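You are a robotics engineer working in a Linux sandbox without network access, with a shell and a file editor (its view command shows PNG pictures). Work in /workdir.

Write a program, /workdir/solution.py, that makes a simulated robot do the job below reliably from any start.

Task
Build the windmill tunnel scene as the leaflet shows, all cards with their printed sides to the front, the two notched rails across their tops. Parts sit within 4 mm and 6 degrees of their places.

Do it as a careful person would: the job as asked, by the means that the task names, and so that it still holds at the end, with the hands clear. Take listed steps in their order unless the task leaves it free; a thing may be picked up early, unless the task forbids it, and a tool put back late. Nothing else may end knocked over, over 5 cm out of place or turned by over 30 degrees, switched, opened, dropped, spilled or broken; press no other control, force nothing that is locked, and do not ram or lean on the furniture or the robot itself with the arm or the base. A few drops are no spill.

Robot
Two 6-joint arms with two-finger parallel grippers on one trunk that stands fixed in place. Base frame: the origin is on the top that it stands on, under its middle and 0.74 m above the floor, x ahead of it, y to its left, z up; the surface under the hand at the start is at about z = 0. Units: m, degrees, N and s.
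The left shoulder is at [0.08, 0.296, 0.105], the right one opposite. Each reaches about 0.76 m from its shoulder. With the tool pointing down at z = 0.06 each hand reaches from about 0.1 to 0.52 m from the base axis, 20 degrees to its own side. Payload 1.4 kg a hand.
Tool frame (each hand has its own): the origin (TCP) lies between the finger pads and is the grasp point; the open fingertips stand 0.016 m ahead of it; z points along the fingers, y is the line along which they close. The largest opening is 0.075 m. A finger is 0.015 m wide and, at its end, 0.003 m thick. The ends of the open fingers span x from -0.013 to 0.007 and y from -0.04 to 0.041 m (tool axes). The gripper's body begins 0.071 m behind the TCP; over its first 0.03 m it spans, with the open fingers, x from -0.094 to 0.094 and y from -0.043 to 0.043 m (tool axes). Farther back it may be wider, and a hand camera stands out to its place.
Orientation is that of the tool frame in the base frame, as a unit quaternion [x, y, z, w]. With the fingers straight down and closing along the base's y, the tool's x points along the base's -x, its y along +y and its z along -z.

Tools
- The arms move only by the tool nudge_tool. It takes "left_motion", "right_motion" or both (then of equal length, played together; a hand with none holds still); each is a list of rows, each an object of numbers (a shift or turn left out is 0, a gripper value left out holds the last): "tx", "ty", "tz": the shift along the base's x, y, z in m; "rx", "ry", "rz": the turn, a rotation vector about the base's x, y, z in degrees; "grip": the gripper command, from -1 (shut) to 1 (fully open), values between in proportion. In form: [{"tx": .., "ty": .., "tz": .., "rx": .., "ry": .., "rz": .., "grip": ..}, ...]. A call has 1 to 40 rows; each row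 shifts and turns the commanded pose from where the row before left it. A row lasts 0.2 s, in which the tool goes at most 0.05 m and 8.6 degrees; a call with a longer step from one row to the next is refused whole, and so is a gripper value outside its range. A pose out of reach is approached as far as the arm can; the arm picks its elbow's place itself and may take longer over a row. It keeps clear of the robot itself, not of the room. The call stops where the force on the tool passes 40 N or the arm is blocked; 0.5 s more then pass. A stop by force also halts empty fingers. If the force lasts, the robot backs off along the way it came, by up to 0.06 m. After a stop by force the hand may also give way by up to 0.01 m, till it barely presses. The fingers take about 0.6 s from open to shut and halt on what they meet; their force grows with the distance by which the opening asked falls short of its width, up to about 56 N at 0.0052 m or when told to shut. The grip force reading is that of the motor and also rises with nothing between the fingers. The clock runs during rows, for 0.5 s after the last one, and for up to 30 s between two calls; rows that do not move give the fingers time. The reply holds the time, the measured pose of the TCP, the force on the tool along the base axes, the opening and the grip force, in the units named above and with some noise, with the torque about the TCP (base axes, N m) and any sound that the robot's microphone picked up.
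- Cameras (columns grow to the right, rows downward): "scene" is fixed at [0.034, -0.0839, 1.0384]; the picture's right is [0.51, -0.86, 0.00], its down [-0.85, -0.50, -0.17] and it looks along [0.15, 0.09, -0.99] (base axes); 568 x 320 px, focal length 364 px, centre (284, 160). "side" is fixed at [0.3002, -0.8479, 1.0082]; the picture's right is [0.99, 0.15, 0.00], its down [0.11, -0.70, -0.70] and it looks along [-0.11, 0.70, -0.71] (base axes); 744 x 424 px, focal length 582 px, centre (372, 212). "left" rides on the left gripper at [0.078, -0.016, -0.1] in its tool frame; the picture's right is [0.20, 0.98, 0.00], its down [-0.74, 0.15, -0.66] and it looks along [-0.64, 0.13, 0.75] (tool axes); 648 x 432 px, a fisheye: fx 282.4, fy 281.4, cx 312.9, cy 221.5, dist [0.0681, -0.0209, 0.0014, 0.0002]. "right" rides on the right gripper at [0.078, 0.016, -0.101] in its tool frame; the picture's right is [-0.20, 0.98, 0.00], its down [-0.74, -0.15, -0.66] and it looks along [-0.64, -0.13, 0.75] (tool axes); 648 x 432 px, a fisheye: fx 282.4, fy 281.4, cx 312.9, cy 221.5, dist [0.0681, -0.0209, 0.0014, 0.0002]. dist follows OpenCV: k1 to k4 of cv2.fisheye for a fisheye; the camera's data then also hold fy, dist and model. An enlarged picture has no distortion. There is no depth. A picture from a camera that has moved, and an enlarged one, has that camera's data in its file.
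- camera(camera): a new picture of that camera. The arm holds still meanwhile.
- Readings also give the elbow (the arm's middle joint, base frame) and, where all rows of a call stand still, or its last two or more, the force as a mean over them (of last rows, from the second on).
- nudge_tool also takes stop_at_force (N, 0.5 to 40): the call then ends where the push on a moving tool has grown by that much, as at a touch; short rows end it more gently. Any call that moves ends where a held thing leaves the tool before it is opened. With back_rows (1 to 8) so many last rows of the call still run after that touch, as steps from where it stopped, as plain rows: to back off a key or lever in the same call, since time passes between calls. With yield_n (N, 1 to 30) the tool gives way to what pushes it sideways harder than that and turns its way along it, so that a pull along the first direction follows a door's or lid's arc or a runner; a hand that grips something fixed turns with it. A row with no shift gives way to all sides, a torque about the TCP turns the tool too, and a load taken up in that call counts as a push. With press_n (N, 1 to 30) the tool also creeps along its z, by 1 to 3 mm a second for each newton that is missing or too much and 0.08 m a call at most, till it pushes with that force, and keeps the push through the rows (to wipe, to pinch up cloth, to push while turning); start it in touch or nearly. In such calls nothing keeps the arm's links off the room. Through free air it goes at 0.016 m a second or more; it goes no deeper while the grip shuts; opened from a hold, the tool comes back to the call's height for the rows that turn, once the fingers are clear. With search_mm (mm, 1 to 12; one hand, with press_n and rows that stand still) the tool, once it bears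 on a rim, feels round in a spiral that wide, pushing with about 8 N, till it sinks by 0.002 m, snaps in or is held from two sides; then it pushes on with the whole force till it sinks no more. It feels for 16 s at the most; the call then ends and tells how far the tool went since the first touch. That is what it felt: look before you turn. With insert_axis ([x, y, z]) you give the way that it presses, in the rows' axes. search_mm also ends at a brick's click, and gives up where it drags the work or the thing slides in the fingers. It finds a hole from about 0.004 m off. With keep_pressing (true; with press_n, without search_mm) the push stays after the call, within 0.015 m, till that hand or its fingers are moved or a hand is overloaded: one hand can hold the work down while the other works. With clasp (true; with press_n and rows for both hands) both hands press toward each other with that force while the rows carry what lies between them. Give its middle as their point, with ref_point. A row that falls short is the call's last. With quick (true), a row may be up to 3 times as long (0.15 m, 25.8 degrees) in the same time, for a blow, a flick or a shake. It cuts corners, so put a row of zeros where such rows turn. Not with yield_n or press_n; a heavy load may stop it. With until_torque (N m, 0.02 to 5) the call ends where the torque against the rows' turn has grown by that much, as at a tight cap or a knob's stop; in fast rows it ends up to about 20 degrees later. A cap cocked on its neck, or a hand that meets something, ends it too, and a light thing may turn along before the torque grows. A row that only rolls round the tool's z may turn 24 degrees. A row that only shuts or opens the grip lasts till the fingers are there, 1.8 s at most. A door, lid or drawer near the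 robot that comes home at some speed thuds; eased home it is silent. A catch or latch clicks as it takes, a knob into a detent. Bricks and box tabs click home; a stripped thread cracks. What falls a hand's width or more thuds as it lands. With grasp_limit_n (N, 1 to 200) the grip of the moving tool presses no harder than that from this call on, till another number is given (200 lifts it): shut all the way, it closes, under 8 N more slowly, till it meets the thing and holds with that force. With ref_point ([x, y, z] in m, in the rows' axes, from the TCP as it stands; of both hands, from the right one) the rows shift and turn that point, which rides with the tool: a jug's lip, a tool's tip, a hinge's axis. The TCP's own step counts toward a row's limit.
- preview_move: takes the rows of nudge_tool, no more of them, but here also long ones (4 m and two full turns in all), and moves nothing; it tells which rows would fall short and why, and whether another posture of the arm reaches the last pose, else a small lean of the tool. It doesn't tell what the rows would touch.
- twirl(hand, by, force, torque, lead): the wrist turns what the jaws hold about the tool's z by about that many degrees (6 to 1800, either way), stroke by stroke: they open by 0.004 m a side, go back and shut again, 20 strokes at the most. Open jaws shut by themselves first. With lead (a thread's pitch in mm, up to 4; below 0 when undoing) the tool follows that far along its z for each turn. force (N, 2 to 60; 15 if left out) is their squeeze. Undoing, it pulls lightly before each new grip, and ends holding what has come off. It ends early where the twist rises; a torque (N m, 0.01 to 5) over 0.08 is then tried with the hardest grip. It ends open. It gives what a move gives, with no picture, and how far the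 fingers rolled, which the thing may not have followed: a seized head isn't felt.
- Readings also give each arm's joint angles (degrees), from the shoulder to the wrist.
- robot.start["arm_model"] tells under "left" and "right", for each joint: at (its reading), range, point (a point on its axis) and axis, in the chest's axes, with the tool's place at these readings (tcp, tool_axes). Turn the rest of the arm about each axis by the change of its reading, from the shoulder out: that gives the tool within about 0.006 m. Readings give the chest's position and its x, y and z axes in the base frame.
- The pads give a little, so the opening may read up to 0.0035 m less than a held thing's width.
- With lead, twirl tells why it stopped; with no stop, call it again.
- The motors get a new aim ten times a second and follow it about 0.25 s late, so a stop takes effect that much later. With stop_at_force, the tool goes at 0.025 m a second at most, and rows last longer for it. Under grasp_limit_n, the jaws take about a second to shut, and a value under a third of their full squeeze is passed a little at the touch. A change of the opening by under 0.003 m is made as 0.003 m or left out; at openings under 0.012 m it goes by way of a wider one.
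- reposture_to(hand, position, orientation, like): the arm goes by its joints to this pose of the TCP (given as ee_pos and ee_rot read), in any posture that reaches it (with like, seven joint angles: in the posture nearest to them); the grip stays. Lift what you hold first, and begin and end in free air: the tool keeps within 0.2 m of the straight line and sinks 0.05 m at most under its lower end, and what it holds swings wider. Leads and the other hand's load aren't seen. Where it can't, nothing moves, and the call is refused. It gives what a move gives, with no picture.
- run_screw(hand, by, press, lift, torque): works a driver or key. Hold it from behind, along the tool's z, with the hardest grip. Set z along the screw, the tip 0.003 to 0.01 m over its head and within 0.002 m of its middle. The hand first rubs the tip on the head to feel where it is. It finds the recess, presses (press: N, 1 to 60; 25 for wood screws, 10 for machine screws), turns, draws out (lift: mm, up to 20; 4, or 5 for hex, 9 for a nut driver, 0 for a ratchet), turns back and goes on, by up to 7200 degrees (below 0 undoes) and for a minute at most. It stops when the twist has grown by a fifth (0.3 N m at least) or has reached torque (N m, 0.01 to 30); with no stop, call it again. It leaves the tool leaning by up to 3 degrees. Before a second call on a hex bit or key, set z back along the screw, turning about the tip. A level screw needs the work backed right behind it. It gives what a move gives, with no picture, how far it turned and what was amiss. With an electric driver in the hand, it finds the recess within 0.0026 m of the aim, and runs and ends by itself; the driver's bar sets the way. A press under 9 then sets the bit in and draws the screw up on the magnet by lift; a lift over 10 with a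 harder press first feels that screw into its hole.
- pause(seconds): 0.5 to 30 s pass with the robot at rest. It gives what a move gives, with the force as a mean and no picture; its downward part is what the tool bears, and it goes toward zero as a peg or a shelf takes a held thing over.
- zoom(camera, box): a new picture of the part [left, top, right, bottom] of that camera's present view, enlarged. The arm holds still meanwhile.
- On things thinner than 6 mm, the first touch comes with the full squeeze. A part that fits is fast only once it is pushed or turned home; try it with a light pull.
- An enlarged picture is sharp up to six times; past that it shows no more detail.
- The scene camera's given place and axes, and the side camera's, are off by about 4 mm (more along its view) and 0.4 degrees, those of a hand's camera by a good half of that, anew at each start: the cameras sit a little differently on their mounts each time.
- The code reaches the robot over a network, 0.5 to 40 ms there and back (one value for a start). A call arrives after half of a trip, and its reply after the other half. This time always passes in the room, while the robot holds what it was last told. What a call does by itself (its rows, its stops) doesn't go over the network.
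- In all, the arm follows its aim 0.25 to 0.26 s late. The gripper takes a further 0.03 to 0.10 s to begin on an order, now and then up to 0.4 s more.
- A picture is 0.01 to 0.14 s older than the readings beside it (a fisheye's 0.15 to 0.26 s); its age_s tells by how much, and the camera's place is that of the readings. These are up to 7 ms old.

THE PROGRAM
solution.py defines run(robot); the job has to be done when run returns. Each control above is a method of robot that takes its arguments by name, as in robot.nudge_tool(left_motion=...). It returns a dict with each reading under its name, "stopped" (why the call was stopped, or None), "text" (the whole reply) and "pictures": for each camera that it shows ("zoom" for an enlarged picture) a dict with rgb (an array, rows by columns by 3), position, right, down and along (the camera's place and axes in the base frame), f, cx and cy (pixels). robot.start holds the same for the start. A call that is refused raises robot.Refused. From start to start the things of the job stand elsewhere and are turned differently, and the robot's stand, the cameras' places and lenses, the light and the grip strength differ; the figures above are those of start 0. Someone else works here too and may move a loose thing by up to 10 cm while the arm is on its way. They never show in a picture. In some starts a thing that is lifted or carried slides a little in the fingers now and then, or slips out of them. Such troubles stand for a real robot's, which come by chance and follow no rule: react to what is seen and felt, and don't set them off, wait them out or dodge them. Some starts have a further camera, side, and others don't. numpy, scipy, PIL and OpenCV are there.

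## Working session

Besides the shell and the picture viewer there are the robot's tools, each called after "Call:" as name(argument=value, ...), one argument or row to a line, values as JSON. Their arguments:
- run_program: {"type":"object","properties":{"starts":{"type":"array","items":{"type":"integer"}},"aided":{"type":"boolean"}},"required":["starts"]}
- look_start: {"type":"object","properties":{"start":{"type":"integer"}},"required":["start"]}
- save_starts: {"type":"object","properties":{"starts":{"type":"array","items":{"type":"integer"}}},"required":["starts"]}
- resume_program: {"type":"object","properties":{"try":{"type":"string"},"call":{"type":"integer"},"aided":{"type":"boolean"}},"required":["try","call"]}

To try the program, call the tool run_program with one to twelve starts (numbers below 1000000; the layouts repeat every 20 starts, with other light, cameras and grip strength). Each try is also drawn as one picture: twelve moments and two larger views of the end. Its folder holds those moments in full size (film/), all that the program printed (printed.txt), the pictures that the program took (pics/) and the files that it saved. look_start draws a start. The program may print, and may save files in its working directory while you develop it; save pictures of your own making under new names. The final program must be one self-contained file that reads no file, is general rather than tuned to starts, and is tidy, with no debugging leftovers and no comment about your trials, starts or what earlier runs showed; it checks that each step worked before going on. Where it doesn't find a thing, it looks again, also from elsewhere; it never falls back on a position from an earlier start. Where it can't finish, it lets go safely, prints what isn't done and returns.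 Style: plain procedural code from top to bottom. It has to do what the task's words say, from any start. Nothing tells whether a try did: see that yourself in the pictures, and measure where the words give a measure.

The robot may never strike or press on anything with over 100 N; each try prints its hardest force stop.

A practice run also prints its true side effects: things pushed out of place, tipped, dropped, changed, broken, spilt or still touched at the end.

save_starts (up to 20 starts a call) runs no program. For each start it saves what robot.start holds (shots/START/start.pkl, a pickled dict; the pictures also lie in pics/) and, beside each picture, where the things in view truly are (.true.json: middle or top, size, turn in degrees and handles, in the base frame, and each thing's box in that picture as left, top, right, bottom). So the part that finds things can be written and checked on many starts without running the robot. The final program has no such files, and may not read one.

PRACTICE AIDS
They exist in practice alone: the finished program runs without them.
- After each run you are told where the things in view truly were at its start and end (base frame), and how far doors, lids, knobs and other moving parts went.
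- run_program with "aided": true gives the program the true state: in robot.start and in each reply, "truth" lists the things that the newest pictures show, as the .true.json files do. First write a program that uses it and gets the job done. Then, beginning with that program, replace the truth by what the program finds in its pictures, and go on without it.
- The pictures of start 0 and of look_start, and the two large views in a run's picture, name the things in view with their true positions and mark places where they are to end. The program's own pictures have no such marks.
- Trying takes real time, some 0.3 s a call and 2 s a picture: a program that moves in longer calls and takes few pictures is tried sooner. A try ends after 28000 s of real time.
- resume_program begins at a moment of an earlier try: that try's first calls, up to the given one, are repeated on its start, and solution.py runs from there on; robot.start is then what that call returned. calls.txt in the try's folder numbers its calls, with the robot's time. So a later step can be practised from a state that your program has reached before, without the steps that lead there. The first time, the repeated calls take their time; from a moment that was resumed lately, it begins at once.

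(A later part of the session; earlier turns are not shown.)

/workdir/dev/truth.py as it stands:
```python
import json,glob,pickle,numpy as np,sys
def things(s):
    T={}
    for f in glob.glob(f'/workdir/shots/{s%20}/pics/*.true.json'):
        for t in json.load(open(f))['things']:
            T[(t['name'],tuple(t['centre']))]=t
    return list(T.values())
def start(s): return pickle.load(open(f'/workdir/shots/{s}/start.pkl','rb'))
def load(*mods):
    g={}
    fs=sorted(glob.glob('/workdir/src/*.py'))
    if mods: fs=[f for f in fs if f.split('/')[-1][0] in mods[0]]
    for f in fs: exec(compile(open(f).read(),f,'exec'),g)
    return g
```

```bash
cd /workdir; cat src/g_look.py src/h_task.py
```

```text
# ---------------------------------------------------------------- looking with a hand camera

def corners_of(item):
    return moved(item["T"], box_corners(item["shape"]["low"], item["shape"]["high"]))


def foot_of(item):
    """The two ends of the part's underside, in its own frame."""
    along = np.argmax(item["shape"]["high"][:2])
    return np.outer([-1, 1], np.eye(3)[along] * item["shape"]["high"][along])


def riders_of(cell, holder):
    return [t for t in cell["things"].values() if t["on"] == holder["name"]]


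def move_with_riders(cell, holder, T):
    D = T @ inv(holder["T"])
    for item in [holder] + riders_of(cell, holder):
        item["T"] = D @ item["T"]


def screens(cell, arm, but):
    """The solids that may hide something from the arm's camera."""
    names, pieces = [t["name"] for t in but], body_of(arm)[:-4] + body_of(other_arm(cell, arm))
    return ([solid(T, corners, 1.5 * MM) for T, corners in pieces]
            + [solid_of(t, 1 * MM) for t in cell["things"].values() if t["name"] not in names])


# How a part can move in its seat: shifts in mm and turns in degrees, along and about its own axes.
PLAY = dict(card=(0.2, 0.6, 0.1, 0.05, 0.8, 0.1), title=(0.3, 1, 0.1, 0.05, 2.5, 0.3),
            rail=(1.5, 1, 1, 0.4, 0.4, 0.4), light=(1.5, 1.5, 1, 0.4, 0.4, 0), racked=(0.4, 1, 0.1, 0.05, 2, 0.2))


def play_of(item, index):
    pivot, spread = item.get("play") or (np.eye(4), PLAY[item["kind"] if item["on"] == "base" else "racked"])
    return freedom(item["T"] @ pivot, np.array(spread[:3]) * MM, np.array(spread[3:]) * DEG, [index])


def match_group(cell, arm, view, group):
    """Fits a thing, and the things after it that stand in it, to the view. Gives the fit, or None if it is poor."""
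    D = level(group[0]["T"]) @ inv(group[0]["T"])
    items = [dict(t, T=D @ (group[0]["T"] @ t["rest"] if t["on"] and "play" not in t else t["T"])) for t in group]
    solids = screens(cell, arm, group)

    doubt = group[0]["doubt"]
    spin = 0.0 if group[0]["kind"] == "light" else doubt / 0.12
    freedoms = [play_of(t, i) for i, t in enumerate(items) if i] + [
        freedom(items[0]["T"], (doubt, doubt, 2 * MM), (0.5 * DEG, 0.5 * DEG, spin), range(len(items)))]
    found = fit(view, items, freedoms, solids)
    if len(items) > 1:
        z = found["z"].reshape(-1, 6)
        for i in range(1, len(items)):
            others = [solid_of(dict(t, T=T)) for j, (t, T) in enumerate(zip(items, found["poses"])) if j != i]
            alone = dict(items[i], T=found["moves"][-1] @ items[i]["T"])
            z[i - 1] = fit(view, [alone], [play_of(alone, 0)], solids + others, 6 if "play" in alone else 3, z[i - 1])["z"]
        found = fit(view, items, freedoms, solids, 0, z.ravel())
    quality = found["match"] @ found["seen"] / (found["seen"].sum() + 2)
    debug_fit(view, found, group[0]["name"], quality)
    if group[0]["kind"] == "base" and any(a["held"] and a["held"]["kind"] == "rail" for a in cell["arms"].values()):
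        # A rail has to meet the cards' tops, so the base counts as standing right under them.
        found["poses"][0] @= shift(np.mean([moved(inv(found["poses"][0]) @ T, CARD_H * Z)[0] - t["rest"][0, 3]
                                            for t, T in zip(group, found["poses"]) if t["kind"] == "card"]))
    return found if quality > 0.5 else None


def fit_group(cell, arm, view, holder):
    """Renews the poses of a thing and of all that stands in it from the view. Gives whether they are there."""
    group = [holder] + riders_of(cell, holder)
    found = match_group(cell, arm, view, group)
    if found:
        for item, T, match, seen in zip(group, found["poses"], found["match"], found["seen"]):
            item.update(T=T, match=match, seen=seen, doubt=2.5 * MM)
    return bool(found)


def slid_to(arm, in_hand):
    """The held part's pose in the hand, changed only by what it can slide between the pads."""
    pads = shift(z=TIP / 2)
    D = inv(pads) @ in_hand @ inv(arm["in_hand"]) @ pads
    return pads @ screw(np.r_[D[:3, 3] * (1, 0, 1), rotvec(D) * (0, 1, 0)]) @ inv(pads) @ arm["in_hand"]


def fit_held(cell, arm, view, watched):
    """Measures how the held part sits in the fingers, with the hand's own camera.

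    This camera sees a card almost edge on, so the card counts as having slid only where that is plain."""
    item, tool = arm["held"], tool_of(arm)
    solids = screens(cell, arm, [item])

    def fitted(slide, starts):
        free = freedom(tool @ shift(z=TIP / 2), (slide, 0.8 * MM, slide), (0.3 * DEG, slide / 0.13, 0.3 * DEG), [0])
        return fit(view, [dict(item, T=tool @ arm["as_taken"])], [free], solids, starts)

    found = fitted((1.5 if item["kind"] == "light" else 0.3) * MM, 3)
    if found["match"][0] < 0.7 and (near := fitted(1.2 * MM, 4))["match"][0] > found["match"][0] + 0.1:
        found = near
    if not watched and found["match"][0] < 0.65 and (slid := fitted(5 * MM, 8))["match"][0] > found["match"][0] + 0.15:
        note("  slid %.2f -> %.2f" % (found["match"][0], slid["match"][0]))
        found, arm["as_taken"] = slid, inv(tool) @ slid["poses"][0]
    debug_fit(view, found, "held " + item["name"], found["match"][0])
    if found["match"][0] > 0.45:
        item["T"], arm["in_hand"] = found["poses"][0], inv(tool) @ found["poses"][0]


def postures_facing(cell, arm, target, near, far, tilt):
    """Safe postures in which the arm's camera has the target in the clear part of its view."""
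    rng, n = np.random.default_rng(0), 6000
    T = (turn(Z, rng.uniform(0, 2 * np.pi, n)) @ turn(Y, np.pi + rng.uniform(-1, 0.8, n) * tilt)
         @ turn(X, rng.uniform(-0.75, 0.75, n) * tilt))
    ahead = arm["eye"][:3, 3] + rng.uniform(near, far, (n, 1)) * unit(np.array([-0.33, 0, 1]))
    T[:, :3, 3] = target - np.einsum("nij,nj->ni", T[:, :3, :3], ahead)
    q = joints_for(arm, T)
    q = q[(slack(arm, q) > 4 * DEG) & (q[:, 2] > 45 * DEG)][:400]
    return q[clearance(cell, arm, q, arm["opening"]) > 0.035] if len(q) else q


def go_watch(cell, watcher, item, near=0.24, far=0.42):
    """Takes a free arm to where its camera sees as much as it can of the part's face. Gives whether it went."""
    points = moved(item["T"], lattice(item["shape"]["low"], item["shape"]["high"], 0.035))
    q = postures_facing(cell, watcher, points.mean(axis=0), near, far, 65 * DEG)
    if not len(q):
        return False
    eyes, solids = (forward(watcher, q + watcher["error"]) @ watcher["eye"])[:, :3, 3], screens(cell, watcher, [item])[7:]
    facing = abs(unit(eyes - points.mean(axis=0)) @ item["T"][:3, np.argmin(item["shape"]["high"])])
    seen = np.array([1 - hidden(eye, points, solids).mean() for eye in eyes])
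    score = seen * (0.3 + np.minimum(facing, 0.75)) - 0.04 * np.linalg.norm(q - RAISED, axis=1)
    for i in np.argsort(-score)[:12]:
        path = find_path(cell, watcher, watcher["read"], q[i], watcher["opening"], margin=0.025)
        note("  watch seen %.2f facing %.2f" % (seen[i], facing[i]), q[i] / DEG, path is not None)
        if path and play(cell, watcher, path + [q[i]]):
            return True
    return False


def watch(cell, watcher, item, holder, plays):
    """The part's pose as the free arm's camera sees it beside the holder, or None where it isn't plain.

    The plays, from narrow to wide, are how far the part may be from where it is believed to be."""
    view = hand_picture(cell, watcher, np.vstack([corners_of(holder), corners_of(item)]))
    group = [dict(holder, doubt=4 * MM)] + [t for t in riders_of(cell, holder) if t is not item]
    T, needed = None, 0.5
    for play in plays:
        found = match_group(cell, watcher, view, group + [dict(item, play=play)])
        if found and found["match"][-1] > needed and found["seen"][-1] > 6:
            T, needed = holder["T"] @ inv(found["poses"][0]) @ found["poses"][-1], found["match"][-1] + 0.1
        if needed > 0.8:
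            break
    return T


def watch_held(cell, arm, holder):
    """Renews the held part's place between the pads from what the other arm's camera sees. Gives whether it could."""
    item, pads = arm["held"], inv(arm["in_hand"]) @ shift(z=TIP / 2)
    T = watch(cell, other_arm(cell, arm), item, holder,
              [(pads, (slide, 0.5, slide, 0.25, 0.7 * slide, 0.25)) for slide in (1.5, 7)])
    if T is not None:
        note("  watched", ((moved(inv(item["T"]) @ T, foot_of(item)) - foot_of(item)) / MM).round(1).tolist())
        trust = np.clip(miss_at(T, item["T"], foot_of(item)) / (3 * MM), 1 if item["kind"] == "rail" else 0.5, 1)
        arm["in_hand"] = arm["as_taken"] = slid_to(arm, inv(tool_of(arm)) @ between(item["T"], T, trust))
        item["T"] = tool_of(arm) @ arm["in_hand"]
    return T is not None


# ---------------------------------------------------------------- calibration
# The joints' readings and the cameras' mounts are off by several degrees and millimetres. Pictures of the
# base from several postures of both arms tell by how much.

def solve_calibration(cell, guess):
    """Adjusts the base's pose, the joints' offsets and the camera mounts to the sights. Gives the worst misfit."""
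    arms = list(cell["arms"].values())
    joints = np.array([0.6, 0.35, 0.8, 3, 1.6, 2.5]) * DEG
    spread = np.r_[7 * MM, 7 * MM, 0.7 * DEG, np.tile([*joints] + [2.2 * MM] * 3 + [0.25 * DEG] * 3 + [3 * MM] * 3, 2)]

    def move_of(arm, own):
        """How the arm must shift for the tool to be about where it was read at the start, as it is in spite of the offsets."""
        return arm["first"] + own[12:] - forward(arm, arm["first reading"] + own[:6])[:3, 3]

    def misfits(z):
        x = z * spread
        base, rows = guess @ on_table(*x[:3]), []
        for arm, own in zip(arms, x[3:].reshape(2, 15)):
            if arm["sights"]:
                q, seen = map(np.array, zip(*arm["sights"]))
                D = inv(base) @ shift(*move_of(arm, own)) @ forward(arm, q + own[:6]) @ arm["mount"] @ screw(own[6:12]) @ seen
                rows.append(np.c_[D[:, :3, 3] / (0.8 * MM), rotvec(D) / (0.2 * DEG)])
        return np.vstack(rows)

    z = least_squares(lambda z: np.r_[misfits(z).ravel(), z], np.zeros(len(spread)), loss="soft_l1", f_scale=2.5).x
    x = z * spread
    for arm, own in zip(arms, x[3:].reshape(2, 15)):
        move = move_of(arm, own)
        arm.update(error=own[:6], eye=arm["mount"] @ screw(own[6:12]), shifted=arm["shifted"] + move,
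                   point=arm["point"] + move, tool=shift(*move) @ arm["tool"])
    cell["things"]["base"]["T"] = guess @ on_table(*x[:3])
    return abs(misfits(z)).max()


def lookouts(cell, arm, target, count):
    """Postures that have the target in view and differ from each other as much as they can."""
    q = postures_facing(cell, arm, target, 0.22, 0.28, 40 * DEG)
    if not len(q):
        return []
    chosen = [q[abs(q[:, 5]).argmin()]]
    while len(chosen) < min(count, len(q)):
        apart = np.linalg.norm((q[:, None] - chosen) * (1, 1, 1, 1, 1, 0.6), axis=-1).min(axis=1)
        chosen.append(q[apart.argmax()])
    return chosen[:1] + sorted(chosen[1:], key=lambda q: q[5])


def calibrate(cell):
    base = cell["things"]["base"]
    guess = base["T"]
    for arm in cell["arms"].values():
        arm["sights"] = []
    for arm in cell["arms"].values():
        for q in lookouts(cell, arm, moved(base["T"], BASE_TOP * Z), 6):
            travel(cell, arm, q, 0)
            view = hand_picture(cell, arm, moved(base["T"], box_corners((-0.13, -0.1, 0.02), (0.13, 0.1, 0.02))))
            wide = 1 / (1 + len(arm["sights"]))
            free = [freedom(base["T"], np.array([6, 6, 0]) * MM * wide, (0, 0, 2 * DEG * wide), [0]),
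                    freedom(tool_of(arm), 7 * MM * wide, 2.6 * DEG * wide ** 0.7, [0])]
            found = fit(view, [base], free, screens(cell, arm, [base]), 8)
            debug_fit(view, found, "calibrate", found["match"][0])
            if found["match"][0] > 0.55:
                arm["sights"].append((arm["read"], inv(view["T"]) @ found["poses"][0]))
                misfit = solve_calibration(cell, guess)
        travel(cell, arm, PARKED)
        note(arm["side"], len(arm["sights"]), "misfit %.1f" % misfit, arm["error"] / DEG, (inv(arm["mount"]) @ arm["eye"])[:3, 3] / MM, base["T"][:2, 3] / MM)
    base["doubt"] = 2.5 * MM


# ---------------------------------------------------------------- grasps and seats
# A seat is the name of a base or rack, or None for the table, with a pose in that thing's frame.

# For each kind: the opening to come and go with, and how far the part is lifted to be out of its seat.
OPENING = dict(card=14 * MM, title=8 * MM, rail=26 * MM, light=52 * MM)
LIFT = dict(card=20 * MM, title=20 * MM, rail=19 * MM, light=14 * MM)


def grasps_of(kind):
    """Tool poses in the part's frame, and what each costs."""
    if kind == "card":
        spots = [(shift(0, y * MM, CARD_H - 18 * MM) @ turn(X, tilt * DEG) @ turn(Z, side * np.pi / 2),
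                  (y / 45) ** 2 + (tilt / 40) ** 2 + 0.5 * min(max(0, side * tilt) / 20, 1.5) ** 2)
                 for y in range(-30, 31, 15) for tilt in range(-45, 46, 5) for side in (-1, 1)]
    elif kind == "title":
        spots = [(shift(0, y * MM, TITLE_H - 9 * MM) @ turn(X, tilt * DEG) @ turn(Z, side * np.pi / 2), (y / 40) ** 2)
                 for y in (-27, -18, -9, 0, 9, 18, 27) for tilt in range(-56, 57, 4) for side in (-1, 1)
                 if abs(tilt) < 35 or y * tilt < 0 and abs(y) > 20]
    elif kind == "rail":
        spots = [(shift(x * MM, 0, RAIL_H - 10 * MM + 7 * MM * abs(np.sin(tilt * DEG))) @ turn(Y, tilt * DEG) @ turn(Z, side),
                  (x / 30) ** 2 + (tilt / 30) ** 2)
                 for x in (-22, 0, 22) for tilt in range(-40, 41, 5) for side in (0, np.pi)]
    else:
        spots = [(shift(z=BASE_TOP - RECESS_FLOOR + 1.5 * MM + 7 * MM * abs(np.sin(tilt * DEG))) @ turn(Z, yaw * DEG) @ turn(Y, tilt * DEG),
                  (tilt / 20) ** 2) for yaw in range(0, 360, 20) for tilt in range(-30, 31, 10)]
    return np.array([T @ turn(Y, np.pi) @ shift(z=-TIP) for T, _ in spots]), np.array([cost for _, cost in spots])


def pose_of(cell, seat):
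    return cell["things"][seat[0]]["T"] @ seat[1] if seat[0] else seat[1]


def seat_of(cell, item):
    """Where the part stands, with the lean that it has in its slot taken out."""
    if not item["on"]:
        return None, item["T"]
    local = inv(cell["things"][item["on"]]["T"]) @ item["T"]
    return item["on"], level(local, local[2, 3])


def ways_of(kind, seat):
    """The ways into or out of a seat: the part's lowest and highest pose in the seat's frame, and a cost.

    A card may lean as far as its slot allows, which extends the arm's reach. The title card's slot lies so
    close to the cards and rails that the hand may have to lean away and let the card slide home by itself."""
    up = shift(z=LIFT[kind])
    ways = [(np.eye(4), up, 0.0)]
    if kind == "card":
        ways += [(turn(Y, s * 1.2 * DEG), up @ turn(Y, s * 4 * DEG), 0.6) for s in (-1, 1)]
    if kind == "title" and seat[0] == "base":
        ways += [(shift(z=short * MM) @ turn(Y, -lean * DEG), up @ turn(Y, -lean * DEG), lean / 12)
                 for lean, short in ((4, 8), (7, 10.5), (10, 11.5))]
    return ways


def merits(cell, arm, item, seat, grasps):
    """For each way and grasp, how comfortably the arm can take the part from this seat or set it there."""
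    kind, rows = item["kind"], []
    skip = [item["name"]] + (ORDER if kind == "rail" and seat[0] else [seat[0]] if kind in ("light", "title") else [])
    for *ends, cost in ways_of(kind, seat):
        low, high = [joints_for(arm, pose_of(cell, seat) @ end @ grasps) for end in ends]
        room = np.minimum(slack(arm, low), slack(arm, high))
        room = np.minimum(room, np.nan_to_num(np.minimum(low, high)[:, 2]) - 24 * DEG)
        merit, good = np.full(len(grasps), -np.inf), room > 1 * DEG
        if good.any():
            gap = clearance(cell, arm, low[good], OPENING[kind], skip=skip, floor=-5 * MM)
            merit[good] = np.where(gap > 1 * MM, -5 * DEG / (room[good] + 1 * DEG) - 8 * MM / (abs(gap) + 1 * MM), -np.inf)
        rows.append(merit - cost)
    return np.array(rows)


def places_of(cell, name):
    """Where the part belongs on the base; a list, as some parts may be turned."""
    if name == "light":
        return [("base", shift(RECESS_X, 0, RECESS_FLOOR) @ turn(Z, yaw * DEG)) for yaw in range(0, 360, 20)]
    if name.startswith("rail"):
        taken = [np.sign(seat_of(cell, t)[1][1, 3]) for t in cell["things"].values()
                 if t["kind"] == "rail" and t["on"] and t["name"] != name]
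        return [("base", shift(-11 * MM, side * RAIL_Y, RAIL_SEAT) @ turn(Z, yaw))
                for side in (-1, 1) for yaw in (0, np.pi) if side not in taken]
    return [("base", shift(SLOT_X[name], 0, BASE_FLOOR))]


def stations(cell, item):
    """Free slots, or free spots on the table, where the part can be put down to be taken anew."""
    others = [t for t in cell["things"].values() if t is not item]
    if item["kind"] in ("card", "title"):
        seats = [(t["name"], shift(x, 0, t["shape"]["floor"]) @ turn(Z, yaw)) for t in others if t["kind"] in ("base", "rack")
                 for x in t["shape"][item["kind"] + " slots"] for yaw in (0, np.pi)]
        return [s for s in seats if all(np.linalg.norm(pose_of(cell, s)[:3, 3] - t["T"][:3, 3]) > 8 * MM
                                        for t in others if t["on"])]
    seats = [(None, on_table(x, y, yaw * DEG)) for x in (0.15, 0.2, 0.25, 0.3) for y in np.arange(-0.15, 0.31, 0.075)
             for yaw in (range(0, 360, 45) if item["kind"] == "rail" else [0])]
    outline = lattice(item["shape"]["low"], item["shape"]["high"], 0.017)
    return [s for s in seats if all(box_distance(t["T"], t["shape"]["low"], t["shape"]["high"], moved(s[1], outline)).min() > 0.025
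                                    for t in others)]


def next_move(cell, item, places):
    """The arm, grasp and seat with which the part's best route to one of its places begins.

    If no single grasp serves well both where it is and where it belongs, the route leads over stations."""
    arms, (grasps, cost) = list(cell["arms"].values()), grasps_of(item["kind"])
    rated = lambda seats: np.array([[merits(cell, arm, item, seat, grasps).max(axis=0) - cost / 2 for arm in arms]
                                    for seat in seats])
    source, seats = rated([seat_of(cell, item)])[0], list(places)
    for side, failed in item["failures"]:
        source[list(cell["arms"]).index(side)] -= 2.5 * (abs(grasps - failed)[:, :3, :3].max(axis=(1, 2)) < 0.2)
    table, onward = rated(seats), np.zeros(len(seats))
    if (source + table).max() < -4.5 and (free := stations(cell, item)):
        seats, table, onward = seats + free, np.vstack([table, rated(free)]), np.r_[onward, [-np.inf] * len(free)]
        for _ in range(2):
            best = (table + onward[:, None, None]).max(axis=0)
            onward = np.maximum(onward, (table + best).max(axis=(1, 2)) - 1)
    total = source + table + onward[:, None, None]
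    while np.isfinite(total.max()):
        s, a, g = np.unravel_index(total.argmax(), total.shape)
        arm, grasp = arms[a], grasps[g]
        note("==", item["name"], arm["side"], "merit %.1f %.1f" % (total.max(), onward[s]), seats[s][0], seats[s][1][:2, 3] / MM, grasp[:3, 2], moved(grasp, TIP * Z) / MM)
        if not permitted(cell, arm, item, seat_of(cell, item), grasp):
            total[:, a, g] = -np.inf
        elif not permitted(cell, arm, item, seats[s], grasp):
            total[s, a, g] = -np.inf
        else:
            return arm, grasp, seats[s], s < len(places)
    raise Trouble("no grasp for the %s" % item["name"])


def best_way(cell, arm, item, seat, grasp):
    """The part's lowest and highest pose in the seat's frame for this grasp."""
    merit = merits(cell, arm, item, seat, grasp[None])[:, 0]
    return ways_of(item["kind"], seat)[merit.argmax()][:2]


def permitted(cell, arm, item, seat, grasp):
    """Whether the robot would let the hand go to this seat, or a little nearer to its body, and rise from it."""
    low, high = [pose_of(cell, seat) @ end @ grasp for end in best_way(cell, arm, item, seat, grasp)]
    over = leaning(arm, shift(z=0.03) @ high, moved(high, TIP * Z) + 0.03 * Z)
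    nearer = [shift(*6 * MM * unit((body - low[:3, 3]) * (1, 1, 0))) @ low for body in (np.zeros(3), arm["point"][0])]
    tests = [np.clip(joints_for(arm, T), *(arm["limits"] + (DEG, -DEG)).T) for T in [high] + nearer]
    return over is not None and all(allowed(cell, arm, q) for q in tests + [over])
```

```bash
cd /workdir; cat src/i_do.py dev/aided.py dev/debug.py dev/state.py dev/sum.py
```

```text
# ---------------------------------------------------------------- taking and setting a part

FINGERTIPS = np.array([[-8 * MM, 0, TIP], [8 * MM, 0, TIP]])
# What to add to the aim, across and along the slot, when a part has not gone in.
RETRIES = np.array([(0, 0), (0, 0), (0, 1.6), (0, -1.6), (1.2, 0), (-1.2, 0), (0, 3), (0, -3)]) * MM


def hover(cell, arm, T, pivot, opening=None):
    """Travels to pose T, or as near to it as the joints and a safe gap to all things allow."""
    spots = [leaning(arm, T @ shift(y=side * MM), pivot) for side in (0, 6, -6, 12, -12)]
    spots = [q for q in spots if q is not None]
    if not spots:
        raise Trouble("out of the %s arm's reach" % arm["side"])
    gaps = clearance(cell, arm, spots, opening or arm["opening"], load_of(arm))
    travel(cell, arm, spots[np.minimum(gaps, 11 * MM).round(3).argmax()], opening)


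def reachable(arm, T, pivot):
    """Pose T, leaned about a point of the tool as far as the joints need."""
    q = leaning(arm, T, moved(T, pivot), 0.7 * DEG)
    if q is None:
        raise Trouble("out of the %s arm's reach" % arm["side"])
    return forward(arm, q + arm["error"])


def look_at(cell, arm, item, holder):
    """Takes a picture of the part and its holder, and renews the poses of all that stands in the holder."""
    view = hand_picture(cell, arm, np.vstack([corners_of(t) for t in (item, holder) if t]))
    if holder and not fit_group(cell, arm, view, holder):
        raise Trouble("the %s isn't where it was" % holder["name"])
    return view


def take(cell, arm, item, grasp):
    kind, holder = item["kind"], cell["things"][item["on"] or item["name"]]
    if kind == "rail" and go_watch(cell, arm, item, 0.2, 0.27):     # from right above, a rail hardly stands out
        look_at(cell, arm, item, holder)
    low, high = best_way(cell, arm, item, seat_of(cell, item), grasp)
    overlap = item["shape"]["high"][2] - moved(grasp, TIP * Z)[2]
    above = shift(z=overlap + (16 if kind in ("card", "title") else 34) * MM)
    goal = pose_of(cell, seat_of(cell, item)) @ low @ grasp
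    for _ in range(3):
        hover(cell, arm, above @ goal, moved(above @ goal, TIP * Z), OPENING[kind])
        look_at(cell, arm, item, holder)
        note("  found", item["name"], "%.2f" % item["match"], (pose_of(cell, seat_of(cell, item)) @ low @ grasp - goal)[:3, 3] / MM)
        if item["match"] < 0.35:
            raise Trouble("the %s isn't where it was" % item["name"])
        goal = pose_of(cell, seat_of(cell, item)) @ low @ grasp
        if miss_at(tool_of(arm), above @ goal, FINGERTIPS) < 25 * MM:
            break
    astride = shift(*(moved(item["T"] @ grasp, TIP * Z) - moved(goal, TIP * Z))) @ goal
    for rise, tolerance, weights, step in ((overlap + 4 * MM, 1.2, (0.5, 1, 0.3), 8), (0, 1, (0.7, 1, 0.7), 5)):
        aim = reachable(arm, shift(z=rise) @ astride, TIP * Z)
        if steer(cell, arm, aim, FINGERTIPS, tolerance * MM, weights, step * MM) > 3.5 * MM:
            withdraw(cell, arm, item)
            raise Trouble("the fingers don't get round the %s" % item["name"])
    steer(cell, arm, goal, FINGERTIPS, 1 * MM, (0.6, 1, 0.6))
    set_grip(cell, arm, 0)
    note("took", item["name"], "opening %.1f" % (arm["opening"] / MM))
    if not -4 * MM < arm["opening"] - thickness_of(item) < 1.5 * MM or arm["opening"] < 0.5 * MM:
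        set_grip(cell, arm, OPENING[kind])
        withdraw(cell, arm, item)
        raise Trouble("the fingers have missed the %s" % item["name"])
    off = inv(tool_of(arm)) @ goal
    in_hand = screw(np.r_[off[:3, 3] * (1, 0, 1), rotvec(off) * (0, 1, 0)]) @ inv(grasp)
    out = pose_of(cell, seat_of(cell, item)) @ high @ inv(in_hand)
    arm.update(held=item, in_hand=in_hand, as_taken=in_hand)
    item["on"] = None
    steer(cell, arm, out, moved(in_hand, foot_of(item)), 2 * MM, step=4 * MM, rounds=2)


def line_up(cell, arm, seat, high, watcher):
    """Brings the held part, by sight, right over its seat."""
    item, holder, watched = arm["held"], cell["things"].get(seat[0]), bool(watcher)
    for look in range(5):
        view = look_at(cell, arm, item, holder)
        fit_held(cell, arm, view, watched)
        if watcher and look == 0:
            watched = watch_held(cell, arm, holder)
            fit_held(cell, arm, view, watched)
        off = moved(inv(pose_of(cell, seat) @ high) @ item["T"], foot_of(item)) - foot_of(item)
        note("  look", (off / MM).round(1).tolist())
        if look and abs(off[:, :2]).max() < 1.6 * MM and np.ptp(off[:, 2]) < 2.5 * MM:
            break
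        steer(cell, arm, pose_of(cell, seat) @ high @ inv(arm["in_hand"]), moved(arm["in_hand"], foot_of(item)),
              0.8 * MM, (0.6, 1, 0.3))


def height_over(cell, watcher, item, seat, spread):
    """How far the part stands above its seat, as the free arm's camera sees it; None where it isn't plain."""
    T = watch(cell, watcher, item, cell["things"][seat[0]], [(np.eye(4), spread)])
    if T is not None:
        note("  over", ((moved(inv(pose_of(cell, seat)) @ T, foot_of(item)) - foot_of(item)) / MM).round(1).tolist(), rotvec(inv(pose_of(cell, seat)) @ T) / DEG)
        return moved(inv(pose_of(cell, seat)) @ T, foot_of(item))[:, 2].max()


def lower_into(cell, arm, seat, watcher):
    """Lines the held part up and lowers it into its seat; lifts it and tries again where it doesn't go in."""
    item = arm["held"]
    low, high = best_way(cell, arm, item, seat, inv(arm["in_hand"]))
    tool_at = lambda T: pose_of(cell, seat) @ T @ inv(arm["in_hand"])
    enough = 6 * MM if item["kind"] == "light" else max(0.4 * (high[2, 3] - low[2, 3] - 4 * MM), 1.5 * MM)
    for across, along in RETRIES:
        offset = shift(across, along) if item["kind"] != "rail" else shift(along, across)
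        line_up(cell, arm, seat, offset @ high, watcher)
        left = press_down(cell, arm, tool_at(offset @ high), tool_at(shift(z=-2 * MM) @ low), arm["in_hand"][:3, 3]) - 2 * MM
        note("  left %.1f" % (left / MM))
        if watcher and item["kind"] == "title":                     # it may have been pushed up between the pads
            seen = height_over(cell, watcher, item, seat, (0.7, 1.2, 3, 2, 1, 0.5))
            left = max(left, (seen or 0) - low[2, 3] - 0.5 * MM)
        if left < enough:
            return
        steer(cell, arm, tool_at(shift(z=4 * MM) @ high), moved(arm["in_hand"], foot_of(item)), 2 * MM, rounds=3)
    raise Trouble("the %s doesn't go into its place" % item["name"])


def withdraw(cell, arm, item):
    """Draws the open fingers up off the part."""
    rise = max(corners_of(item)[:, 2].max() - moved(tool_of(arm), TIP * Z)[2], 0) + 8 * MM
    steer(cell, arm, reachable(arm, shift(z=rise) @ tool_of(arm), TIP * Z), FINGERTIPS, 3 * MM, step=5 * MM, rounds=2)


def set_down(cell, arm, seat):
    item, watcher = arm["held"], other_arm(cell, arm)
    T = shift(z=11 * MM) @ pose_of(cell, seat) @ best_way(cell, arm, item, seat, inv(arm["in_hand"]))[1]
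    hover(cell, arm, T @ inv(arm["in_hand"]), T[:3, 3])
    if not seat[0] or item["kind"] == "light" or not go_watch(cell, watcher, item):
        watcher = None
    lower_into(cell, arm, seat, watcher)
    arm["held"] = None
    set_grip(cell, arm, OPENING[item["kind"]])
    withdraw(cell, arm, item)
    item.update(T=pose_of(cell, seat), on=seat[0], rest=seat[1])
    look_at(cell, arm, item, cell["things"][seat[0] or item["name"]])
    note("  set", item["name"], "match %.2f" % item["match"], (inv(pose_of(cell, seat)) @ item["T"])[:3, 3] / MM, rotvec(inv(pose_of(cell, seat)) @ item["T"]) / DEG)
    if watcher:
        height_over(cell, watcher, item, seat, (0.7, 1.2, 4, 1.5, 2.5, 0.5))


def park(cell):
    for arm in sorted(cell["arms"].values(), key=lambda arm: arm["held"] is not None):
        if abs(arm["read"] - PARKED).max() > 5 * DEG:
            travel(cell, arm, PARKED)


def bring(cell, name):
    """Takes the part to its place. After a setback, it looks at the whole table anew and goes on from there."""
    item, going = cell["things"][name], None
    for _ in range(8):
        try:
            if not going or not going[0]["held"]:
                park(cell)
                going = next_move(cell, item, places_of(cell, name))
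                take(cell, going[0], item, going[1])
            set_down(cell, going[0], going[2])
            if going[3]:
                return
        except Trouble as trouble:
            print("Setback:", trouble)
            note("SETBACK", trouble)
            if going and "where it was" not in str(trouble):
                item["failures"].append((going[0]["side"], going[1]))
            park(cell)
            survey(cell)
    raise Trouble("the %s couldn't be brought to its place" % name)

def survey(cell):
    scene_picture(cell, box_corners((0.02, -0.33, 0), (0.56, 0.44, 0.05)))
    r = cell["robot"].camera(camera="scene"); log(cell, "whole", r)
    if not cell["things"]:
        return truth_survey(cell, r["truth"])
    T = cell["things"]
    for name, t in T.items():
        if t["on"] or any(a["held"] is t for a in cell["arms"].values()): continue
        key = dict(base="slotted", rail="notched", light="battery").get(t["kind"])
        if key:
            tr = min([u for u in r["truth"] if u["name"].startswith(key)], key=lambda u: np.linalg.norm(u["centre"] - t["T"][:3, 3]) + 9 * any(o is not t and o["kind"] == t["kind"] and np.linalg.norm(o["T"][:2, 3] - u["centre"][:2]) < 0.012 for o in T.values()))
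            P = truth_pose(tr)
        elif t["kind"] == "rack":
            R = [u for u in r["truth"] if u["name"] == "card rack" and (u["size"][1] < 0.12) == (name == "rack 1")]
            if not R: continue
            P = truth_pose(R[0])
        else:
            note("FALLEN", [u for u in r["truth"] if name in u["name"]]); raise Trouble("fallen " + name)
        if np.linalg.norm(P[:2, 3] - t["T"][:2, 3]) > 0.012 or t.get("fallen"):
            note("MOVED", name, (P[:3, 3] - t["T"][:3, 3]) / MM, wrap(yaw_of(P) - yaw_of(t["T"])) / DEG, tr["tilt"] if key else "")
            move_with_riders(cell, t, P); t["doubt"] = 6 * MM

def run(robot):
    cell = make_cell(robot)
    for arm in cell["arms"].values():
        T = tool_of(arm)
        up = [leaning(arm, shift(z=s) @ T, moved(T, TIP * Z) + s * Z) for s in (0.02, 0.04, 0.06)]
        play(cell, arm, up + [np.r_[up[-1][0], RAISED[1:]], PARKED])
    survey(cell)
    try:
        calibrate(cell)
        for name in STEPS:
            bring(cell, name)
        park(cell)
    except Trouble as t:
        note("TROUBLE", t); print("TROUBLE", t)
    scene_picture(cell, box_corners((0.02, -0.33, 0), (0.56, 0.44, 0.05)))
    r = robot.camera(camera="scene"); log(cell, "whole", r)
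STEPS = ["light"] + ORDER + ["rail 1", "rail 2", "title"]


# DEBUG
import pickle, time
np.set_printoptions(precision=1, suppress=True, linewidth=200)
LOGN = [0]; TRACE = []; TR = []
def log(cell, tag, reply, **more):
    LOGN[0] += 1
    arms = {s: {k: v for k, v in a.items() if k not in ("lens", "held")} | dict(held=a["held"] and a["held"]["name"]) for s, a in cell["arms"].items()}
    pic = dict(reply["pictures"]["zoom"]) if "zoom" in reply["pictures"] else dict(list(reply["pictures"].values())[0])
    if tag == "scene": cv2.imwrite("scene%03d.png" % LOGN[0], pic["rgb"][..., ::-1])
    else: pic["rgb"] = cv2.imencode(".jpg", np.ascontiguousarray(pic["rgb"]), [1, 97])[1]
    if tag == "scene": del pic["rgb"]
    pickle.dump(dict(tag=tag, pic=pic, truth=reply.get("truth"), arms=arms, room=cell["room"], things={n: {k: v for k, v in t.items() if k != "shape"} for n, t in cell["things"].items()}, **more), open("log%03d.pkl" % LOGN[0], "wb"))
def note(*words):
    open("notes.txt", "a").write("[%d] " % LOGN[0] + " ".join(str(w) for w in words) + "\n")
def trace(*words):
    open("trace.txt", "a").write("[%d] " % LOGN[0] + " ".join(str(w) for w in words) + " | " + " ".join("%.1f,%.1f,%.1f" % tuple(t / MM) for t in TRACE) + "\n")
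    TRACE.clear()
def debug_fit(view, res, text, quality):
    im = view.setdefault("overlay", np.ascontiguousarray(view["rgb"][..., ::-1])); P = res["pieces"]
    if len(P["owner"]):
        a = project(view, placed(res["poses"], P["owner"], P["middle"] - 0.6 * P["half"])); b = project(view, placed(res["poses"], P["owner"], P["middle"] + 0.6 * P["half"]))
        for u, v, m in zip(a, b, res["piece_match"]):
            cv2.line(im, tuple(np.int32(u * 16)), tuple(np.int32(v * 16)), (0, 255, 0) if m > 0.6 else (255, 200, 0) if m > 0.25 else (255, 0, 255), 1, cv2.LINE_AA, 4)
    view["line"] = view.get("line", 0) + 16
    t = "%d %s %.2f | " % (LOGN[0], text, quality) + " ".join("%.2f/%d" % m for m in zip(res["match"], res["seen"]))
    cv2.putText(im, t, (3, view["line"]), 0, .5, (0, 0, 0), 3); cv2.putText(im, t, (3, view["line"]), 0, .5, (255, 255, 255), 1)
    cv2.imwrite("fit%03d.jpg" % LOGN[0], im)
def truth_pose(t):
    yaw = (t["yaw"] + 90) * DEG
    return on_table(*t["centre"][:2], yaw) @ shift(z=t["foot_top_z"][0])
def truth_survey(cell, truth):
    T = {}; rails = 0
    for t in truth:
        c = t["name"].split()[0]; P = truth_pose(t)
        if t["name"] == "slotted base": T["base"] = thing("base", "base", base_shape(), P)
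        if c in ORDER and "card" in t["name"]: T[c] = thing(c, "card", card_shape(c), P @ shift(-t["tilt"] * MM) @ turn(Y, t["tilt"] * DEG), "rack 1" if c in ("yellow", "blue", "cream") else "rack 2")
        if "title card" in t["name"]: T["title"] = thing("title", "title", title_shape(), P, "rack 2")
        if c == "battery": T["light"] = thing("light", "light", light_shape(), P)
        if c == "notched":
            rails += 1; T["rail %d" % rails] = thing("rail %d" % rails, "rail", rail_shape(), P)
    T["rack 1"] = thing("rack 1", "rack", rack_shape(3), level(T["blue"]["T"]))
    T["rack 2"] = thing("rack 2", "rack", rack_shape(4), level(T["red"]["T"]) @ shift(18 * MM))
    for t in T.values():
        if t["on"]:
            x = (inv(T[t["on"]]["T"]) @ t["T"])[0, 3]; xs = T[t["on"]]["shape"]["title slots"]
            t["rest"] = shift(xs[abs(xs - x).argmin()], 0, RACK_FLOOR)
    cell["things"] = T
    far = max(corners_of(t)[:, 0].max() for t in T.values())
    far = max([far] + [t["centre"][0] + 0.165 for t in truth if "spacing" in t["name"]])
    cell["room"].append((shift(far + 0.005) @ turn(Y, 30 * DEG), np.array([0, -1, 0]), np.array([0.2, 1, 0.35])))
from truth import *
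from logs import logs
g=load();exec(open('/workdir/dev/debug.py').read(),g);globals().update(g)
g['note']=lambda *w:print(*w)
from mont import mont
def shape_of(t):
    k=t['kind']
    return base_shape() if k=='base' else card_shape(t['name']) if k=='card' else title_shape() if k=='title' else rail_shape() if k=='rail' else light_shape() if k=='light' else rack_shape(3 if t['name']=='rack 1' else 4)
def cell_of(e):
    cell=dict(things={n:dict(t,shape=shape_of(t)) for n,t in e['things'].items()},arms={s:dict(a) for s,a in e['arms'].items()},room=e['room'])
    for a in cell['arms'].values(): a['held']=cell['things'][a['held']] if a['held'] else None
    return cell
def last(): return sorted(glob.glob('/workdir/runs/*'))[-1].split('/')[-1]
def rect(v,T,u,w,origin,ur,wr,s=6,grid=5):
    """rectified picture of the plane origin + a*u + b*w in frame T (mm)"""
    a,b=np.meshgrid(np.arange(ur[0],ur[1],1/s),np.arange(wr[1],wr[0],-1/s))
    P=(np.array(origin)+a[...,None]*u+b[...,None]*w)*MM
    uv=project(v,moved(T,P.reshape(-1,3))).reshape(a.shape+(2,)).astype(np.float32)
    im=cv2.remap(np.ascontiguousarray(v['rgb'][...,::-1]),uv,None,cv2.INTER_CUBIC)
    for i in range(-200,200,grid):
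        for j in range(-200,200,grid):
            if grid: cv2.circle(im,(int(round((i-ur[0])*s)),int(round((wr[1]-j)*s))),1,(255,255,255) if i%(2*grid) or j%(2*grid) else (0,255,255),-1)
    return im
def replay(L,n):
    e=L[n-1];cell=cell_of(e);arm=cell['arms'][e['side']];v=make_view(e['pic']);v['T']=tool_of(arm)@arm['eye']
    return cell,arm,v
def true_in_base(e,item):
    """true centre of the part in the base's frame (mm), and the estimate's own centre"""
    tb=[t for t in e['truth'] if t['name'].startswith('slotted')]
    key={'rail':'notched','light':'battery','title':'white title'}.get(item['kind'],item['name'])
    tr=[t for t in e['truth'] if t['name'].startswith(key)]
    if not tb or not tr: return None
    t=min(tr,key=lambda t:np.linalg.norm(t['centre']-item['T'][:3,3]))
    return moved(inv(truth_pose(tb[0])),t['centre'])/MM
def est_in_base(B,T,item): return moved(inv(B)@T,[0,0,(0.035 if item['kind']=='light' else item['shape']['high'][2])/2])/MM
import sys,glob,re
for d in sorted(glob.glob('/workdir/runs/%s_*'%sys.argv[1])):
    t=open(d+'/notes.txt').read().split('\n');print('--',d.split('/')[-1],'looks',sum(' look ' in l for l in t),'presses',sum('  left ' in l for l in t),'takes',sum('took' in l for l in t))
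    cur=''
    for l in t:
        if '==' in l:cur=l.split()[2]
        nums=[float(x) for x in re.findall(r'-?\d+\.\d*',l.split(']',1)[-1])]
        if re.search('SETBACK|TROUBLE|MOVED|FALLEN|slid|cut short',l) or 'watched' in l and max(map(abs,nums))>2.6 or '  left ' in l and nums[0]>2.5 or ' over ' in l and max(nums[2],nums[5])>2.5 or ' set ' in l and nums[0]<.55 or 'misfit' in l and nums[0]>5:print('  ',cur,l[:170])
```

```bash
cd /workdir/runs; sed -n 1,70p 018_start39/notes.txt | cut -c1-200; ls 018_start39 | head -30
```

```text
[8] left 6 misfit 4.9 [-0.2 -0.2  0.9  3.2 -0.7 -0.8] [ 0.6  1.4 -8.5] [333.5 161.2]
[14] right 6 misfit 4.8 [ 0.   0.5  1.4  4.7  1.3 -3.1] [-0.8 -1.4  0.3] [347.2 155. ]
[14] == light left merit -1.3 0.0 base [82.  0.] [-0. -0. -1.] [ 0.  0. 10.]
[15]   found light 0.76 [14.1 -3.7  0.1]
[15] took light opening 36.0
[16]   look [[3.3, 2.7, 13.2], [3.3, 1.7, 12.9]]
[17]   look [[0.2, 1.4, -1.9], [0.2, 1.7, -1.9]]
[18]   look [[-0.6, -0.5, -0.7], [-0.6, -0.6, -0.7]]
[18]   left 5.4
[19]   set light match 0.82 [ 0.  -1.7  3.1] [-0.2  0.1  0. ]
[19] == blue left merit -1.4 0.0 base [44.  0.] [ 0.  0. -1.] [ 0.  0. 98.]
[20]   found blue 0.87 [ 6.1  5.6 -0.1]
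[20] took blue opening 1.6
[20]   watch seen 0.96 facing 0.91 [ 74.    2.9 103.6  23.4 131.1  56.4] True
[22]   watched [[-0.0, -0.1, 0.8], [0.2, -0.1, 0.6]]
[22]   look [[-3.6, 0.9, 17.4], [-3.7, 0.9, 16.7]]
[23]   look [[-0.0, 0.4, -0.8], [0.1, 0.4, -0.7]]
[23]   left 15.1
[25]   watched [[-0.5, -0.5, 1.3], [-0.2, -0.5, 0.8]]
[25]   look [[2.1, -1.1, 4.0], [1.7, -1.1, 4.1]]
[26]   look [[0.5, -1.1, 0.3], [0.1, -1.1, 0.3]]
[26]   left 15.3
[28]   watched [[-0.8, 0.1, 0.0], [-0.5, 0.1, -0.1]]
[28]   look [[-1.2, 0.1, 4.3], [-1.6, 0.1, 4.3]]
[29]   look [[0.4, -0.5, 2.9], [0.4, -0.5, 2.6]]
[29]   left 16.3
[31]   watched [[-0.4, -0.2, 0.7], [-0.0, -0.2, 0.2]]
[31]   look [[0.4, 1.8, 2.0], [0.2, 1.8, 2.4]]
[32]   look [[0.2, 0.8, -0.1], [-0.1, 0.8, -0.1]]
[32]   left 15.4
[34]   watched [[-0.3, -0.2, -0.1], [0.0, -0.2, -0.1]]
[34]   look [[-1.1, -2.0, 3.9], [-0.5, -2.0, 4.3]]
[35]   look [[0.2, -0.7, -1.1], [-0.1, -0.7, -1.1]]
[35]   left 15.1
[37]   watched [[-0.3, -0.3, 0.5], [0.0, -0.3, 0.1]]
[37]   look [[1.1, 0.5, 3.8], [0.9, 0.5, 4.0]]
[38]   look [[0.1, 0.5, -1.4], [-0.6, 0.5, -1.6]]
[38]   left 13.9
[40]   watched [[-0.3, -0.1, 1.0], [0.1, -0.1, 0.6]]
[40]   look [[1.5, -3.7, 4.6], [1.8, -3.7, 4.6]]
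[41]   look [[-1.4, -0.6, 1.0], [-1.1, -0.6, 0.9]]
[41]   left 15.3
[43]   watched [[-0.4, -0.1, -0.1], [-0.1, -0.1, -0.1]]
[43]   look [[1.6, 4.4, 3.8], [0.9, 4.4, 4.1]]
[44]   look [[-0.8, -0.6, 0.2], [-0.9, -0.6, 0.5]]
[44]   left 15.2
[44] SETBACK the blue doesn't go into its place
[46] MOVED base [-32.4  -3.    0.3] -2.0391986944144826 0
[46]   watch seen 0.96 facing 0.93 [ 76.6   2.1 105.5  28.2 132.9  81. ] True
[48]   watched [[-0.3, 0.2, -1.1], [0.0, 0.2, -1.0]]
[48]   look [[-10.3, -5.1, 8.9], [-6.5, -5.2, 8.8]]
[49]   look [[-0.2, -1.6, -0.5], [0.4, -1.6, -0.8]]
[50]   look [[-0.5, 0.8, -0.2], [-0.7, 0.8, -0.1]]
[50]   left 15.6
[52]   watched [[0.2, -0.0, 0.6], [0.7, -0.0, 0.5]]
[52]   look [[-0.7, 0.8, 2.2], [-0.8, 0.8, 2.6]]
[53]   look [[1.4, 0.2, 2.8], [1.2, 0.2, 2.9]]
[53]   left -0.4
[54]   set blue match 0.85 [-0.1 -0.4  0. ] [-0.   0.1 -0. ]
[55]   over [[-0.1, -0.5, 0.7], [0.1, -0.5, 0.2]] [-0.2  0.3 -0.1]
[55] == red left merit -2.4 0.0 base [22.  0.] [ 0.  -0.3 -1. ] [ 0.  0. 98.]
[56]   found red 0.83 [16.7  3.5  2.8]
[56] took red opening 1.8
[56]   watch seen 0.96 facing 0.74 [ 66.2  -4.8  95.7  44.3 105.8  69.7] True
[58]   watched [[-0.3, -0.6, 0.6], [-0.1, -0.6, 0.5]]
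[58]   look [[0.7, -1.6, 9.0], [0.2, -1.6, 8.9]]
[59]   look [[-0.1, -0.1, -0.4], [0.1, -0.1, -0.4]]
[59]   left -1.3
[60]   set red match 0.83 [ 0.1 -0.1  0. ] [ 0. -2. -0.]
[61]   over [[0.2, -1.1, 1.1], [0.3, -1.1, 0.6]] [-0.2 -2.4 -0. ]
calls.txt
film
film.png
fit003.jpg
fit004.jpg
fit005.jpg
fit006.jpg
fit007.jpg
fit008.jpg
fit009.jpg
fit010.jpg
fit011.jpg
fit012.jpg
fit013.jpg
fit014.jpg
fit015.jpg
fit016.jpg
fit017.jpg
fit018.jpg
fit019.jpg
fit020.jpg
fit021.jpg
fit022.jpg
fit023.jpg
fit024.jpg
fit025.jpg
fit026.jpg
fit027.jpg
fit028.jpg
fit029.jpg
```

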